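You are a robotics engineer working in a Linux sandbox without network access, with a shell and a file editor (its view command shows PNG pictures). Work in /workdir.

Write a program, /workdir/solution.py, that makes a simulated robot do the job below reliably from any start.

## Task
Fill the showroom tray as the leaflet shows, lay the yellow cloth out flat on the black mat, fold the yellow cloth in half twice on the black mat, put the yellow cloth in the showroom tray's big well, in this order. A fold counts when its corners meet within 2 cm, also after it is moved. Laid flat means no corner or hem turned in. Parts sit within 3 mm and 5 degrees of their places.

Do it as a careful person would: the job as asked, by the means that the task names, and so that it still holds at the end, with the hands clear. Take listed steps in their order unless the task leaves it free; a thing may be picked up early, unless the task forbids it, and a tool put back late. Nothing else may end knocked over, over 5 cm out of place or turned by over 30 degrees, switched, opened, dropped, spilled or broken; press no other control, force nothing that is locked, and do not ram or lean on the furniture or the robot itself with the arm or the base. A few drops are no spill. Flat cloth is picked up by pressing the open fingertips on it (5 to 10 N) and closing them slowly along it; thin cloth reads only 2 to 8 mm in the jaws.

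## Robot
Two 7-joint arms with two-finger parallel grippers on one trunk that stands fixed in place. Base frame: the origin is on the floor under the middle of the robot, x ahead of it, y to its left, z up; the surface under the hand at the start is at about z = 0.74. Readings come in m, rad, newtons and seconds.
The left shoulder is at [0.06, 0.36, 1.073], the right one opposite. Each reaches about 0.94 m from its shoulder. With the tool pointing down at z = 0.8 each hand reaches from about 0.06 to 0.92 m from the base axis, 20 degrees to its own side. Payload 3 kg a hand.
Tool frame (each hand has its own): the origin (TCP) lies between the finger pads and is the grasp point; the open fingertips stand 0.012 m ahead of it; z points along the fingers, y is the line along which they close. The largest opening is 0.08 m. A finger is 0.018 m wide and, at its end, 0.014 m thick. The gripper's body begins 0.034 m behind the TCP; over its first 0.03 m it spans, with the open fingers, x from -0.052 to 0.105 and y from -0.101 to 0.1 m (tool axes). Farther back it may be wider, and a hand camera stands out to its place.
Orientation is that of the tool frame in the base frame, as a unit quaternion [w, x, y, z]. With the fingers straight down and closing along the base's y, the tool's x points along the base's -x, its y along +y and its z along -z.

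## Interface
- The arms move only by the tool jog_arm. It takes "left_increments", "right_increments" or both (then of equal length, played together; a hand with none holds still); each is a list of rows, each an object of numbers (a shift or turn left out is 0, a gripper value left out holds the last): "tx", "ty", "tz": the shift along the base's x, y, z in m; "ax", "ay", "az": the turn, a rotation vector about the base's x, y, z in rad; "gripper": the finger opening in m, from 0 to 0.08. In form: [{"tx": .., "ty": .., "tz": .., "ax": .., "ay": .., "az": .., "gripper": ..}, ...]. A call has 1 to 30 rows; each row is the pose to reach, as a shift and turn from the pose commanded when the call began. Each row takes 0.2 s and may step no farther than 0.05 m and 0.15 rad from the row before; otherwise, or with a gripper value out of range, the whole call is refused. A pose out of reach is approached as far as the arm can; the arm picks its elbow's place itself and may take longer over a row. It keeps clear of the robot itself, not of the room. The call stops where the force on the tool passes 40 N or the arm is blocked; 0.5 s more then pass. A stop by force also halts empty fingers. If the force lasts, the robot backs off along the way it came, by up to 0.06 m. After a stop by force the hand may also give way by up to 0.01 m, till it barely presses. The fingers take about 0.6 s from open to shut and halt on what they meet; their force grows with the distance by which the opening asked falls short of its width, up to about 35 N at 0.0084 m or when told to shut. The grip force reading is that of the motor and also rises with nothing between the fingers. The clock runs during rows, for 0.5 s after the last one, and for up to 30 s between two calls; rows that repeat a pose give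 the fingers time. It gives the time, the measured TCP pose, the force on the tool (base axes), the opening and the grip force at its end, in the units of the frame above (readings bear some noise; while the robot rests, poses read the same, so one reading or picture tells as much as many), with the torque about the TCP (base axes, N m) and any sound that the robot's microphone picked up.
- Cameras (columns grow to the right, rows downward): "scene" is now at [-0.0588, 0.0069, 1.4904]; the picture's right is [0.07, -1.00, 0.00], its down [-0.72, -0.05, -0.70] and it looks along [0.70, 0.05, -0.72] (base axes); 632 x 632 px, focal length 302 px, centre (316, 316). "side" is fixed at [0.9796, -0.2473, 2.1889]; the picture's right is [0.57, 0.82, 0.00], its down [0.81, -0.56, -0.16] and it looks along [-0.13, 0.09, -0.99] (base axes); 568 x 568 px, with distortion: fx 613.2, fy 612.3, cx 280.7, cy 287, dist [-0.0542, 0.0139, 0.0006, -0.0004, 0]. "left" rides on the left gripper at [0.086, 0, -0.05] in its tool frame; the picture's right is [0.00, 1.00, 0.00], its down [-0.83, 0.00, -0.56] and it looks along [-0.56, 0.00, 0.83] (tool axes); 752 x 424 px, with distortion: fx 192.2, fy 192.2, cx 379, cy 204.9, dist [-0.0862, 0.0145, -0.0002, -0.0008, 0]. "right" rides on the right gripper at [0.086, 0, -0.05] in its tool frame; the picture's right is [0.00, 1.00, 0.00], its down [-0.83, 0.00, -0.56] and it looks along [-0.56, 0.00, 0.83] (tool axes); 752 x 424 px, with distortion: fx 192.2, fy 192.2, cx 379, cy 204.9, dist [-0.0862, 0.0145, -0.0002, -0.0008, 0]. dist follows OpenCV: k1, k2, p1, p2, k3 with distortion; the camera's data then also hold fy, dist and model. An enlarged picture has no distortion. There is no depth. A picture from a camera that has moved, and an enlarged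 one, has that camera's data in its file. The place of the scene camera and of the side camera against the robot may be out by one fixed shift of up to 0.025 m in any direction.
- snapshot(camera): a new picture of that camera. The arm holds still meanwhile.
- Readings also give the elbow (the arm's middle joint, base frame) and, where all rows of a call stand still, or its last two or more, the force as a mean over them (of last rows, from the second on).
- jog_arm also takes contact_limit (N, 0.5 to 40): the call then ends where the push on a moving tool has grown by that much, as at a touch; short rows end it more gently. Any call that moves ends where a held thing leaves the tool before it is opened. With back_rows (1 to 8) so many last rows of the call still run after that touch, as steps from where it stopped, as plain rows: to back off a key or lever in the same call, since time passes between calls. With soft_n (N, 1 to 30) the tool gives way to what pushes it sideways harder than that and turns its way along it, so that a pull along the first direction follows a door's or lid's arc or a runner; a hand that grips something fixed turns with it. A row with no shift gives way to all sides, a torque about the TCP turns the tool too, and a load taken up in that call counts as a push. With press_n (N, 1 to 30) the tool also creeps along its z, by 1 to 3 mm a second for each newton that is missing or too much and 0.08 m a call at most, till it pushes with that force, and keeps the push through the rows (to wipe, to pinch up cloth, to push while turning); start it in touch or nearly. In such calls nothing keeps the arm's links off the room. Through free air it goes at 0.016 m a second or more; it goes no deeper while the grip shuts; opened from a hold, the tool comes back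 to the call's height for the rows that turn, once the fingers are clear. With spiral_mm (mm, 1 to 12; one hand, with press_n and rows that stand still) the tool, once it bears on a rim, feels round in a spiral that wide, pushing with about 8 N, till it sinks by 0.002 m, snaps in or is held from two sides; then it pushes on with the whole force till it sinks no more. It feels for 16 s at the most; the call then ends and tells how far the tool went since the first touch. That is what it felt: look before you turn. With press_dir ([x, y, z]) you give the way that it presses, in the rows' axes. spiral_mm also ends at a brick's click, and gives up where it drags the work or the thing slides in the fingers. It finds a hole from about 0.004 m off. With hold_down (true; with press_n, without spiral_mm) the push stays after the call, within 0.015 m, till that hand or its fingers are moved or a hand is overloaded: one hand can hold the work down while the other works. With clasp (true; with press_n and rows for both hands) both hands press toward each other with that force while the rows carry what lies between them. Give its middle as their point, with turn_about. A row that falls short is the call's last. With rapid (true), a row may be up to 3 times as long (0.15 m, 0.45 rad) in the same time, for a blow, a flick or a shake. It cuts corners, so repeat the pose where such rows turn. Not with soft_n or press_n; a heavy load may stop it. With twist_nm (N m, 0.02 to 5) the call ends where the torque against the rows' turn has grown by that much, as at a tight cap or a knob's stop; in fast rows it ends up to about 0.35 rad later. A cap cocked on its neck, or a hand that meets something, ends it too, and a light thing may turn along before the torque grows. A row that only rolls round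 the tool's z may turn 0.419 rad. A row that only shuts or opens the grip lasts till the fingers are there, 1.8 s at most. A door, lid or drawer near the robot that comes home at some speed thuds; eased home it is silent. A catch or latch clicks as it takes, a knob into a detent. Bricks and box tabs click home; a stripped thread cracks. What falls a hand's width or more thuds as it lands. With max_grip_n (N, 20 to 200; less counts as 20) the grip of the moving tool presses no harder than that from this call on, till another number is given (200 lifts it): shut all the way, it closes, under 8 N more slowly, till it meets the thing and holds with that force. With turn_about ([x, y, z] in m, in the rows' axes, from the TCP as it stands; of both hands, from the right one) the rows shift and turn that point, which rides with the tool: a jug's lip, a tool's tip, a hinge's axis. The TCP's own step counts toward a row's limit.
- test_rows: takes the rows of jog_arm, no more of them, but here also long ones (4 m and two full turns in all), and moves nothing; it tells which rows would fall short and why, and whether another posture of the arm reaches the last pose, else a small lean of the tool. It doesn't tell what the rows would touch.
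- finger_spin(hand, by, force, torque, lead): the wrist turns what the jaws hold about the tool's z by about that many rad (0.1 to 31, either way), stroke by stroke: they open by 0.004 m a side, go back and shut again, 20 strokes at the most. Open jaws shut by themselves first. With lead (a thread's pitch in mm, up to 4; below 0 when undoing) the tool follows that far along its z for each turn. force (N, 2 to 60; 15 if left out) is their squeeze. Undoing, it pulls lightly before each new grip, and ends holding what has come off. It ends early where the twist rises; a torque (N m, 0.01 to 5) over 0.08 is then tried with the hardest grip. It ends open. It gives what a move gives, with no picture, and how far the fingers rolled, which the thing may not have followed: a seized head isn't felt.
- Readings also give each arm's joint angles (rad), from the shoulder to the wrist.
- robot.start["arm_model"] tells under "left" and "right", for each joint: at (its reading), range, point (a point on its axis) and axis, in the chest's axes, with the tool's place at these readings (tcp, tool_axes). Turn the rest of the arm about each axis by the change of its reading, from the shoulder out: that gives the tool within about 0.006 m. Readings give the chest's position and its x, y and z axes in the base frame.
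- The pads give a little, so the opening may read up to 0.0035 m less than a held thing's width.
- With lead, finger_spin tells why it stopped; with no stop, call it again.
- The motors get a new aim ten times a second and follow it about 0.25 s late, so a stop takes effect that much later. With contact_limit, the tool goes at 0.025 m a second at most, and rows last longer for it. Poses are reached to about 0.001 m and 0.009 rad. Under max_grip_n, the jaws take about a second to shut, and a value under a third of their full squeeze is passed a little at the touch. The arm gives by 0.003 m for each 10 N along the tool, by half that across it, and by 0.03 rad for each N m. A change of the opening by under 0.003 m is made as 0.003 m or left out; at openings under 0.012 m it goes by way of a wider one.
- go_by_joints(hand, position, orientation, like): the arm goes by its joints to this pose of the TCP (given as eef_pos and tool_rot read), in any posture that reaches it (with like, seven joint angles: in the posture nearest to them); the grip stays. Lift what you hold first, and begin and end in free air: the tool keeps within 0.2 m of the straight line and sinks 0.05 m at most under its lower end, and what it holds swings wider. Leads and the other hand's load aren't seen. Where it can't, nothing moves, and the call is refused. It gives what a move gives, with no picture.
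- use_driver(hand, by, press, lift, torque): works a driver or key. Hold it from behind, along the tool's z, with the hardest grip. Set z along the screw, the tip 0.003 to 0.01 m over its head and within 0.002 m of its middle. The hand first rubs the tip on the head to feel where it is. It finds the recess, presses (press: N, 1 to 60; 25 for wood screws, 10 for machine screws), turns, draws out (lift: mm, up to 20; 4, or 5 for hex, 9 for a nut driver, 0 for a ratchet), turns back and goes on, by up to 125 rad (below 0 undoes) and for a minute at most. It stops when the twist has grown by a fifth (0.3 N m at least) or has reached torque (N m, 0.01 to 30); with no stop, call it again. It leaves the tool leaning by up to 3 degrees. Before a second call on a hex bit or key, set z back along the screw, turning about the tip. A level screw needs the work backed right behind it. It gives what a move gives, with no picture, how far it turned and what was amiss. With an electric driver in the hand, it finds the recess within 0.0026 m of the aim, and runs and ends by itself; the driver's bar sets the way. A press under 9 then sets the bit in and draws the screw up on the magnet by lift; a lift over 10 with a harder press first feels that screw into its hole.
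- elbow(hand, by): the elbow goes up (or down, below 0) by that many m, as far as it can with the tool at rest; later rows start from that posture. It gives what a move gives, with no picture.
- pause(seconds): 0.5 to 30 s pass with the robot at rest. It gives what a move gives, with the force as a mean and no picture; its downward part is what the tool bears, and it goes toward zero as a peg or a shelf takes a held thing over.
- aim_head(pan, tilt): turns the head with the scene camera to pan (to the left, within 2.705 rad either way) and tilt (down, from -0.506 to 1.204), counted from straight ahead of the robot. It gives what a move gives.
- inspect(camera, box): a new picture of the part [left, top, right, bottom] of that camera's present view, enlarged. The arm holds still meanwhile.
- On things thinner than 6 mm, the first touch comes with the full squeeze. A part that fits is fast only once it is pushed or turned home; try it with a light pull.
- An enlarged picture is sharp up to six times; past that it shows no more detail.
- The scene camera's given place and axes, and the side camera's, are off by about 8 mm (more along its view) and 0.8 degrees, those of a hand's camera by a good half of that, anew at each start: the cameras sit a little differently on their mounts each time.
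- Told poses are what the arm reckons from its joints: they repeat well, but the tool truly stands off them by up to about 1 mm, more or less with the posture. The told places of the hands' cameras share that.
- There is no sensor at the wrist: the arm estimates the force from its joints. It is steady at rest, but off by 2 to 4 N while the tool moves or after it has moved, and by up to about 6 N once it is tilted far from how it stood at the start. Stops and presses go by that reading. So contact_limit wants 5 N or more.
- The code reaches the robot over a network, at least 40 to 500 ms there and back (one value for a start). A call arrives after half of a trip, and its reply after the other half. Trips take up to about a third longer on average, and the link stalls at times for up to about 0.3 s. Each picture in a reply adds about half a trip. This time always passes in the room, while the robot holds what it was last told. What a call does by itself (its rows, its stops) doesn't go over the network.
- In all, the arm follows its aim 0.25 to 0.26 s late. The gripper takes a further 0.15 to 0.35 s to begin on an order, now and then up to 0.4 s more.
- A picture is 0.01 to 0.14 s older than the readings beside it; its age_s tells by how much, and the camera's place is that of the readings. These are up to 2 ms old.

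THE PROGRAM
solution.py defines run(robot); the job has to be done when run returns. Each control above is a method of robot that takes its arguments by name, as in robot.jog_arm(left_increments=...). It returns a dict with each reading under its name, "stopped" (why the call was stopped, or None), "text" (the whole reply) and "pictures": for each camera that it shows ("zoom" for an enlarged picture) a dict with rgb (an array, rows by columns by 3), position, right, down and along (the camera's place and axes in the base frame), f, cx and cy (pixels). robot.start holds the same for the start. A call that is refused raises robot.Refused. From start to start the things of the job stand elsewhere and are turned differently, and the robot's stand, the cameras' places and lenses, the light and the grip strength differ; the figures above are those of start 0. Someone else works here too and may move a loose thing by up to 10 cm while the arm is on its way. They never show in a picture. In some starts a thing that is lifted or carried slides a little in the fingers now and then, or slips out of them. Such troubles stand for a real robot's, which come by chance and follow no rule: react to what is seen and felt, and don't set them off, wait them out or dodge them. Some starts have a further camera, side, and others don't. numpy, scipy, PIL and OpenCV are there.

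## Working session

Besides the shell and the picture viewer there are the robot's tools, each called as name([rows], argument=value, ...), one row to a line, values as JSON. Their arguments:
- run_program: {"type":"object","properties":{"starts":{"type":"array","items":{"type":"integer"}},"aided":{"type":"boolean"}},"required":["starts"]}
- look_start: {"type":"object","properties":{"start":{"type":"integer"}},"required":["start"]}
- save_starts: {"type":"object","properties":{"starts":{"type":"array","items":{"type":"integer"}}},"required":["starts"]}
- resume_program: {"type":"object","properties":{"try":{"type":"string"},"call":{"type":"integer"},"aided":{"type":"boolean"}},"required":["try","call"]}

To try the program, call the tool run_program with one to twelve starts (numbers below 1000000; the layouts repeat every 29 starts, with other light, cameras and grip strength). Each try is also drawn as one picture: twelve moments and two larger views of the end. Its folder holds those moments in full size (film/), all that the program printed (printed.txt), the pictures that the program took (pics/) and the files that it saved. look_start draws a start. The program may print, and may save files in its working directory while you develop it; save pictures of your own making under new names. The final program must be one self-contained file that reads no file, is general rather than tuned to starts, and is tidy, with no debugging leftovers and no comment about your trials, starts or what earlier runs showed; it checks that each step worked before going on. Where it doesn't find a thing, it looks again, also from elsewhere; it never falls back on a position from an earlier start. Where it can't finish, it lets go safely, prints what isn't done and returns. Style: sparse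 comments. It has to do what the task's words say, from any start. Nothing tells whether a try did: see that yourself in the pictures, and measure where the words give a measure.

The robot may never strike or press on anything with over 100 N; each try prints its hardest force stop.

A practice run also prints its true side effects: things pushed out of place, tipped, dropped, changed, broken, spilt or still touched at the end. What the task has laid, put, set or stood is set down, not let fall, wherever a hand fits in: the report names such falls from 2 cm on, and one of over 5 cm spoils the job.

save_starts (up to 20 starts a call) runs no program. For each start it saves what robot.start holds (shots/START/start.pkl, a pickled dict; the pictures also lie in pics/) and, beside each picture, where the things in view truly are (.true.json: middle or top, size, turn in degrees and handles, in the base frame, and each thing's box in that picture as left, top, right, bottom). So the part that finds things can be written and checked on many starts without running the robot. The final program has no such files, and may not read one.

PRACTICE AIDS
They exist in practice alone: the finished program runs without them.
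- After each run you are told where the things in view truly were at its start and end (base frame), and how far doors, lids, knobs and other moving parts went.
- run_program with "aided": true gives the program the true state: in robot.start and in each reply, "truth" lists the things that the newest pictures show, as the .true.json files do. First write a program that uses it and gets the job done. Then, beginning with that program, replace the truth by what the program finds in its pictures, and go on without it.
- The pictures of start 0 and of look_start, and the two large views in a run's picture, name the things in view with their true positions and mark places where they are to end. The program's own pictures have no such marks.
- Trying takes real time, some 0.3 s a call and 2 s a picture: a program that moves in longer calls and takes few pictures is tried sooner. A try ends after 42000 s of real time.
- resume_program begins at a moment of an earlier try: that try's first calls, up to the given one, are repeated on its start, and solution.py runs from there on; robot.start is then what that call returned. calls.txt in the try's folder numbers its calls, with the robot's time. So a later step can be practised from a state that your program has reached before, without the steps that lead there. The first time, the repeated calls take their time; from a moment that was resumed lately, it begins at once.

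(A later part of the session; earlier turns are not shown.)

View /tmp/h263.png

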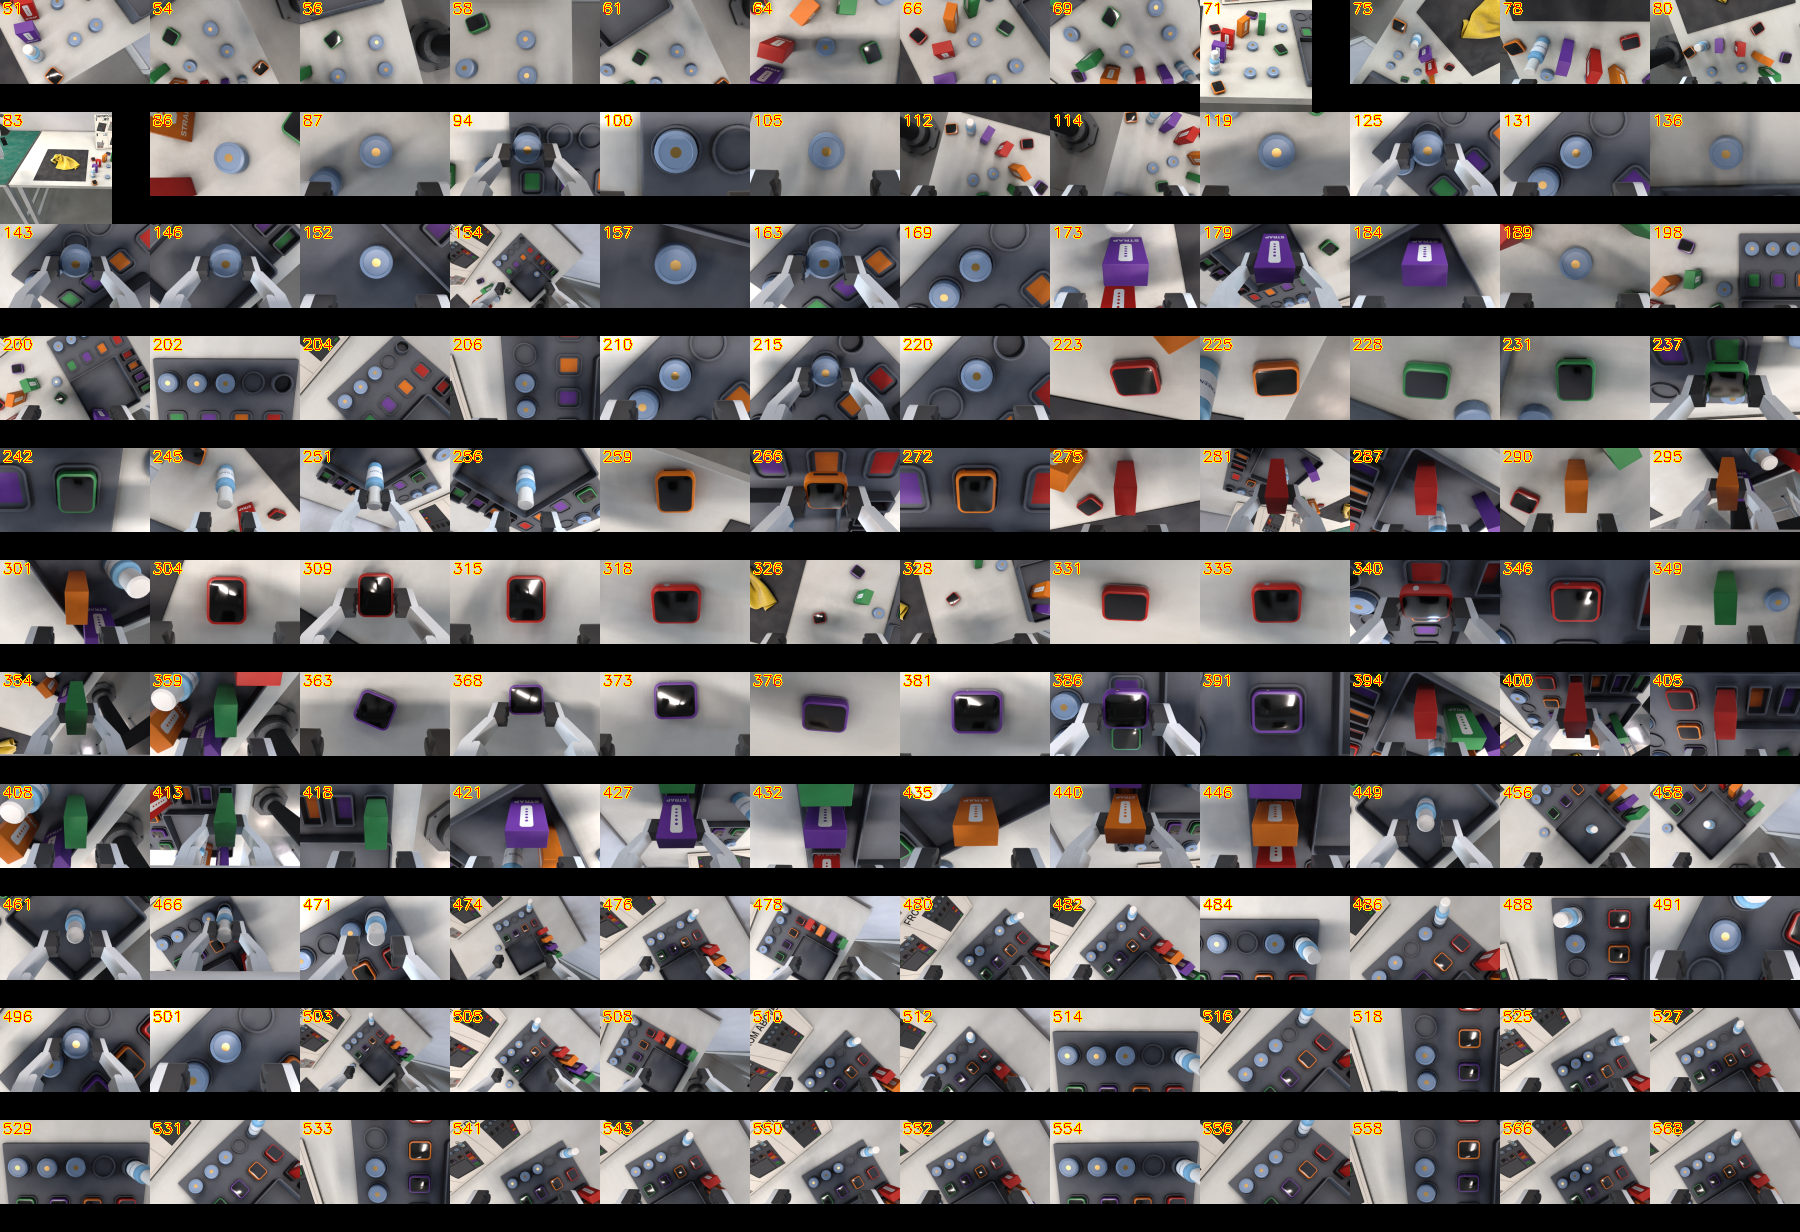

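```bash
cd /workdir && wc -l src/*.py && cat src/c_room.py
```

```text
   338 src/a_core.py
   467 src/b_see.py
   323 src/c_room.py
   530 src/d_tray.py
   751 src/e_cloth.py
    39 src/f_main.py
  2448 total


# ---------------------------------------------------------------- what is where, and ways through it

STOCK = [(PACK, colour) for colour in ORDER] + [(WATCH, colour) for colour in ORDER] + \
    [(CHARGER, 'blue')] * 4 + [(BOTTLE, 'sky')]
LENS_PLACE = np.array([0.086, 0, -0.05])
LENS_AXIS = np.array([-0.56, 0, 0.83])
LEAFLET_END, WALL = 0.45, -0.32


def walls(centre, half, radius, height):
    points = skin((*half, 0), radius)
    return np.unique(points[rim_distance(points[:, :2], half, radius) > -0.001], axis=0) + at(centre, height)


TRAY_SKIN = np.concatenate([lattice(np.linspace(-0.087, 0.25, 21), np.linspace(-0.168, 0.088, 16), [0]),
                            walls((0, 0), (0.087, 0.089), 0, 0.02), walls(RINGS[4], (0.017, 0.017), 0.017, 0.013),
                            *(walls(slot, (0.014, 0.022), 0, 0.013) for slot in SLOTS.values())])

# low and high corners of the boxes that make up one half of the hand, in its own frame
BODY = np.array([[[-0.052, 0, -0.126], [0.034, 0.101, -0.034]], [[0, 0, -0.086], [0.105, 0.028, -0.034]],
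                 [[-0.058, 0, -0.24], [0.058, 0.058, -0.105]]])
FINGER = np.array([[[-0.009, 0, -0.002], [0.009, 0.015, TIP]], [[-0.0105, 0, -0.016], [0.0105, 0.02, -0.002]],
                   [[-0.0105, 0, -0.034], [0.0105, 0.028, -0.016]]])
BODY_CORNERS = np.concatenate([lattice(box[:, 0], box[1, 1] * np.array([-1, 1]), box[:, 2]) for box in BODY])


def box_gap(points, low, high):
    gaps = [np.maximum(low[k] - points[..., k], points[..., k] - high[k]) for k in range(3)]
    return np.maximum(np.maximum(gaps[0], gaps[1]), gaps[2])


class Room:
    def __init__(self, rig):
        self.rig = rig
        self.table = 0.74
        self.tray = self.leaflet = self.mat = None
        self.parts, self.fronts = [], []

    # -- free space

    @property
    def front(self):
        """How far ahead the table begins."""
        return float(np.median(self.fronts or [self.mat.pos[0] - MAT.half[0] - 0.04]))

    def off_mat(self, xy):
        return rim_distance((xy - self.mat.pos[:2]) @ self.mat.rot[:2, :2], MAT.half, 0)

    def off_tray(self, xy):
        return rim_distance((xy - self.tray.pos[:2]) @ self.tray.rot[:2, :2] - PLATE_MIDDLE, PLATE_HALF, 0)

    def floor(self, xy):
        return self.table + TRAY_FLOOR * (self.off_tray(xy) < 0)

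    def clearance(self, points):
        """How far these points keep from the table, and from the leaflet and the wall by the tray."""
        gap = points[..., 2] - self.table - 0.002
        if self.fronts:
            gap = np.maximum(gap, self.front - 0.01 - points[..., 0])
        if self.leaflet:
            foot, normal = self.leaflet
            side = points[..., 1] - foot[1]
            gap = np.min([gap, np.maximum((points - foot) @ normal, side - LEAFLET_END), side - WALL], axis=0)
        return gap

    def gaps(self, arm, poses, opening, parts, load=None):
        """For each pose, how far the hand and its load keep from each of the parts, and (None) from the rest."""
        poses = np.asarray(poses, float).reshape(-1, 6)
        rots, wrist = tool_rot(poses[:, 3:]), arm.wrist(poses)
        corners = poses[:, None, :3] + BODY_CORNERS @ rots.transpose(0, 2, 1)
        rest = np.minimum(self.clearance(corners).min(1), self.clearance(wrist) - 0.07) - 0.005
        skins = {part: part.world(part.kind.skin) for part in parts}
        skins[None] = self.tray.world(TRAY_SKIN) if self.tray else np.zeros((1, 3))
        low, high = poses[:, :3].min(0) - [0.25, 0.25, 0.12], poses[:, :3].max(0) + 0.25
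        gaps = {}
        for owner, points in skins.items():
            points = points[((points > low) & (points < high)).all(1)]
            local = ((points - poses[:, None, :3]) @ rots).astype(np.float32)
            gap = np.linalg.norm(points[::4] - wrist[:, None], axis=-1).min(1, initial=1) - 0.07
            if load:
                gap = np.minimum(gap, box_gap((local - load.pos) @ load.rot, -load.kind.half, load.kind.half).min(1, initial=1))
            local[..., 1] = np.abs(local[..., 1])
            for box in np.r_[BODY, FINGER + [0, opening / 2, 0]].astype(np.float32):
                wide = 0.003 * bool(owner and owner.kind.tall and box[0, 2] < -0.05)
                gap = np.minimum(gap, box_gap(local, *box).min(1, initial=1) - wide)
            gaps[owner] = gap
        gaps[None] = np.minimum(gaps[None], rest)
        return gaps

    def gap(self, arm, poses, opening, parts=None, load=None):
        apart = np.linalg.norm(np.reshape(poses, (-1, 6))[:, :2] - self.rig.other(arm).pos[:2], axis=1) - 0.24
        return np.min([apart, *self.gaps(arm, poses, opening, self.parts if parts is None else parts, load).values()], axis=0)

    def route(self, arm, start, end, heights, *shape):
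        """Stops from over the start to over the end, at the first of these heights that has a free way."""
        vias = lattice(np.arange(0.55, 0.9, 0.05), (start[1] + end[1]) / 2 + np.arange(-0.25, 0.26, 0.05), [0])[:, :2]
        detour = np.linalg.norm(vias - start[:2], axis=1) + np.linalg.norm(vias - end[:2], axis=1)
        for z in heights:
            a, b = level(start, z), level(end, z)
            ways = [[a, b]]
            for via in vias[np.argsort(detour)][:25]:
                ways += [[a, np.r_[via, z, (a[3:] + b[3:]) / 2], b], [a, np.r_[via, a[2:]], np.r_[via, b[2:]], b]]
            needed = min(0.008, self.gap(arm, [a, b], *shape).min() - 0.001)
            spare, bend = min(0.008, arm.slack([a, b]).min() - 0.002), min(0.15, arm.bend([a, b]).min() - 0.1)
            if needed < 0.001:
                continue
            for way in ways:
                poses = np.concatenate([np.linspace(p, q, 1 + row_count(q - p, 0.05)) for p, q in zip(way, way[1:])])
                if arm.slack(poses).min() >= spare and arm.bend(poses).min() >= bend and \
                        all(self.gap(arm, some, *shape).min() >= needed for some in (poses[::5], poses)):
                    return way
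        return None

    def travel(self, arm, end, opening=None):
        """Take the empty hand over everything to this pose."""
        self.untwist(arm)
        z = max(min(arm.pos[2], end[2]), self.table + 0.11)
        way = self.route(arm, arm.pose, end, (z, z + 0.05, z + 0.1), opening or arm.opening)
        if way is None:
            return False
        if arm.pos[2] < way[0][2] - 0.002:
            if not arm.go(way[0]):
                return False
        return arm.go(*way[1:-1], *([way[-1]] if end[2] < way[-1][2] - 0.002 else []), end, opening=opening)

    def untwist(self, arm):
        """Bring a shoulder or wrist that has wound itself up back into the plain posture."""
        joints = arm.read('joint angles')
        if abs(joints[2]) > 1.2 or abs(joints[4]) > 1.6 or arm.angles[1] > 1:
            high = level(arm.pose, max(arm.pos[2], self.table + 0.24))
            arm.go(high)
            high[:2], high[4:] = arm.shoulder[:2] + 0.62 * along(arm.azimuth(high)), 0
            try:
                arm.settle(high)
            except self.rig.robot.Refused:
                pass

    def berth(self, arm):
        return np.array([0.6, 0.55 if arm.side > 0 else self.tray.pos[1] - 0.06, self.table + 0.24])

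    def park(self, arm):
        end = np.r_[self.berth(arm), 0, 0, 0]
        end[3] = arm.azimuth(end) + arm.side * np.clip(arm.side * (arm.angles[0] - arm.azimuth(arm.pos)), 0, 4.5)
        if norm(arm.pos - end[:3]) > 0.02:
            self.travel(arm, end)

    # -- looking

    def aim(self, arm, target, eyes, opening=None, yaws=np.arange(24) * math.pi / 12):
        """Put the hand's camera at the first of these places from which it can face the target."""
        for eye in eyes:
            angles = lattice(yaws, (0, 0.2, 0.4, 0.6, 0.75), [0])
            rots = tool_rot(angles)
            poses = arm.unwrap(np.c_[eye - rots @ LENS_PLACE, angles])
            off = np.arccos(np.clip(rots @ LENS_AXIS @ unit(target - eye), -1, 1))
            good = (off < 0.3) & (arm.slack(poses) > 0.012) & (poses[:, 2] > self.table + 0.1) & \
                (arm.bend(poses) > 0.25) & (self.gap(arm, poses, 0.08) > 0.008)
            cost = np.where(good, off + 0.15 * np.abs(poses[:, 3] - arm.angles[0]), np.inf)
            if good.any() and self.travel(arm, poses[np.argmin(cost)], opening):
                return True
        return False

    def look_down(self, arm, spot, half, over=0.3 * UP):
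        target = at(spot, self.table)
        back = at(unit(arm.shoulder[:2] - target[:2]), 0)
        if self.aim(arm, target, [target + over + back * d for d in (0, 0.05, 0.1, 0.18, 0.26)], opening=0.08):
            return [arm.camera.zoom(cube(target, [half, half, 0]))]
        return []

    def find_tray(self):
        """Find the tray, and from several sides of it the right camera's mount error."""
        rig, arm = self.rig, self.rig.right
        balance(rig.head.whole or rig.head.snap())
        self.park(rig.left)
        for spot in ((0.74, -0.33), (0.72, -0.15), (0.6, -0.4), (0.7, 0.05)):
            self.aim(arm, at(spot, self.table), [at(spot, self.table + 0.32) - [0.1, 0, 0]])
            balance(arm.camera.snap())
            self.tray = find_tray(arm.camera.whole, self.table, tray_kind(FLOORS.values()))
            if self.tray:
                break
        else:
            raise Trouble('the tray was not found')
        self.tray.pos[2] = self.table + TRAY_FLOOR
        self.leaflet = self.tray.world([0.255, 0, 0]), self.tray.rot @ [-0.9, 0, 0.44]
        views = [arm.camera.whole]
        self.tray.pos[2] = self.touch(arm, self.tray.world([0, -0.02, 0]), self.tray.yaw - math.pi / 2)
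        self.table = self.tray.pos[2] - TRAY_FLOOR
        for marks, turn, out in ((FLOORS, 0, 0.03), (LABELS, 0, 0.04), (LABELS, -1, 0.06), (FLOORS, -1, 0.12),
                                 (FLOORS, -2, 0.12), (FLOORS, -2, -0.01), (FLOORS, -3, 0.1), (LABELS, -3, 0.06)):
            row, yaw = self.tray.world([mark[0] for mark in marks.values()]).reshape(-1, 3), self.tray.yaw + turn * QUARTER
            eye = row.mean(0) + at(out * along(yaw), 0.18)
            if self.aim(arm, row.mean(0), [eye - [back, 0, 0] for back in (0, 0.02, 0.05)], yaws=yaw + np.array([0, -0.3, 0.3])):
                views.append(arm.camera.zoom(row + cube([0, 0, 0], 0.012)[:, None]))
        self.tray.kind = tray_kind([*FLOORS.values(), *LABELS.values()])
        fit([self.tray], views, cameras=[arm.camera], reaches=(0.012, 0.012, 0.008, 0.005, 0.003, 0.002, 0.001, 0.001))
        if self.tray.support < 0.7:
            raise Trouble('the tray could not be measured')

    def follow_tray(self, riders):
        """Measure the tray again; if it has slid, the riders go along with it."""
        arm, old = self.rig.right, copy.copy(self.tray)
        covered = {(part.kind, part.colour) for part in self.parts if self.off_tray(part.pos[:2]) < 0}
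        seen = copy.copy(old)
        seen.kind = tray_kind([PLATE] + [marks[colour] for kind, marks in ((WATCH, FLOORS), (PACK, LABELS))
                                         for colour in ORDER if (kind, colour) not in covered])
        views = self.look_down(arm, old.world(at(PLATE_MIDDLE, 0))[:2], 0.18)
        fit([seen], views, self.parts, reaches=(0.012, 0.008, 0.005, 0.003, 0.002, 0.001))
        if seen.support < 0.5:
            seen = find_tray(arm.camera.snap(), self.table, seen.kind)
            if seen is None:
                return
            seen.pos[2] = old.pos[2]
            fit([seen], views, reaches=(0.005, 0.003, 0.002, 0.001))
        note('tray', seen, old)
        if np.linalg.norm(seen.world(PLATE[0]) - old.world(PLATE[0]), axis=1).max() > 0.0028:
            for thing in [self.tray, *riders]:
                thing.pos, thing.rot = seen.world((thing.pos - old.pos) @ old.rot), seen.rot @ old.rot.T @ thing.rot

    def touch(self, arm, spot, yaw):
        """The height of the surface at this spot, by feel."""
        pose = arm.unwrap(np.r_[spot + (TIP + 0.035) * UP, yaw, 0, 0])
        self.travel(arm, pose, 0.04)
        arm.go(raised(pose, -0.027), speed=0.025, contact_limit=6)
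        for _ in range(3):
            before = arm.pos[2]
            arm.grip(0.04, rows=6, press_n=6)
            if before - arm.pos[2] < 0.002:
                break
        height = arm.pos[2] - TIP
        arm.go(raised(pose, 0.05), opening=0.08)
        return height

    def find_leaflet(self):
        arm, views = self.rig.right, []
        for side in (-0.1, 0.02, -0.04, 0.1):
            if self.aim(arm, self.tray.world([0.1, side, 0]), [self.tray.world([0.1, side, 0.28])],
                        yaws=self.tray.yaw + np.array([-1.3, 1.3])):
                views.append(arm.camera.snap())
            found = len(views) > 1 and find_leaflet(views[-2:], self.tray, self.table)
            if found:
                self.leaflet = found
                return

    def locate(self, wanted, near=()):
        """Find these parts; one that moves between two pictures takes a new survey."""
        for _ in range(3):
            wanted = self.survey(wanted, near)
            if not wanted:
                return
        raise Trouble('not found: ' + ', '.join(str(Thing(kind, colour, UP)) for kind, colour in wanted))

    def survey(self, wanted, near):
        """Find the wanted parts afresh: near these places, then beside the tray, then all over the table."""
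        origin = self.tray.pos[:2]
        rounds = [[xy + side for xy in near for side in ((0.04, 0.03), (-0.04, -0.03))],
                  origin + [(0.17, 0.17), (0.15, 0.32), (0.05, 0.34), (-0.05, 0.33), (-0.03, 0.17)],
                  origin + [(0.07, 0.2), (0, 0), (0.17, -0.02), (0.07, -0.12), (0, 0.46), (0.18, 0.44), (0.1, 0.6)]]
        wanted, views, spots = list(wanted), [], []
        for stops in rounds:
            for spot in stops:
                views += self.look_over(spot)
                spots.append(spot)
            for kind, colour in dict.fromkeys(wanted * bool(views)):
                box = np.min(spots, axis=0) - 0.13, np.max(spots, axis=0) + 0.13
                for part in find_parts(kind, colour, views, self.floor, box, self.parts, wanted.count((kind, colour))):
                    if part.fallen or part.support < 0.55 or \
                            sum(view.sees(view.project(part.world(kind.skin))).all() for view in views) < 1 + kind.tall:
                        close = [view for over in ((0.06, 0, 0.26), (-0.06, 0.07, 0.26), (-0.06, -0.07, 0.26))
                                 for view in self.look_over(part.pos[:2], 0.08, np.array(over))]
                        views, box = views + close, (part.pos[:2] - 0.03, part.pos[:2] + 0.03)
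                        part = next(iter(find_parts(kind, colour, close or views, self.floor, box, self.parts)), None)
                    if part:
                        if part.fallen and kind is PACK:
                            label_up(views, part)
                        self.parts.append(part)
                        wanted.remove((kind, colour))
            if not wanted:
                break
        for part in self.parts:
            seen = copy.copy(part)
            fit([seen], views, [other for other in self.parts if other is not part], reaches=(0.003, 0.002, 0.001))
            if seen.support > 0.5 and not part.placed:
                part.pos, part.rot = seen.pos, seen.rot
        return wanted

    def look_over(self, spot, half=0.11, over=0.3 * UP):
        """A view from above, by the right hand where it gets there."""
        for arm in self.rig.arms[::-1]:
            if norm(spot - arm.shoulder[:2]) < 0.93:
                self.park(self.rig.other(arm))
                views = self.look_down(arm, spot, half, over)
                if views:
                    return views
        return []

    def calibrate(self):
        """Find the mount errors of the head's and the left hand's cameras from the parts."""
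        rig = self.rig
        middle = np.mean([part.pos for part in self.parts], axis=0)
        self.park(rig.right)
        calibrate(rig.head, [rig.head.zoom([part.pos + cube([0, 0, 0], 0.04) for part in self.parts])],
                  self.parts, self.floor)
        views = []
        target = at(middle[:2] + [-0.02, 0.06], self.table)
        for offset in ((-0.1, 0.1, 0.24), (0.02, 0.2, 0.22), (0, 0.04, 0.26)):
            back = at(unit(rig.left.shoulder[:2] - target[:2]), 0)
            if self.aim(rig.left, target, [target + offset + back * d for d in (0, 0.04, 0.08, 0.14)]):
                if not views:
                    balance(rig.left.camera.snap())
                views.append(rig.left.camera.zoom(cube(target, [0.12, 0.12, 0])))
        if views:
            calibrate(rig.left.camera, views, self.parts, self.floor)
        self.park(rig.left)

    def find_mat(self):
        rig, area = self.rig, self.tray.world([0.1, 0.57, -TRAY_FLOOR])
        self.mat = find_mat([rig.head.zoom(cube(area, [0.3, 0.35, 0]))], self.tray, self.table)
        if self.mat is None and self.look_down(rig.left, area[:2], 0.3):
            self.mat = find_mat([rig.left.camera.snap()], self.tray, self.table)
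        if self.mat is None:
            raise Trouble('the mat was not found')
```

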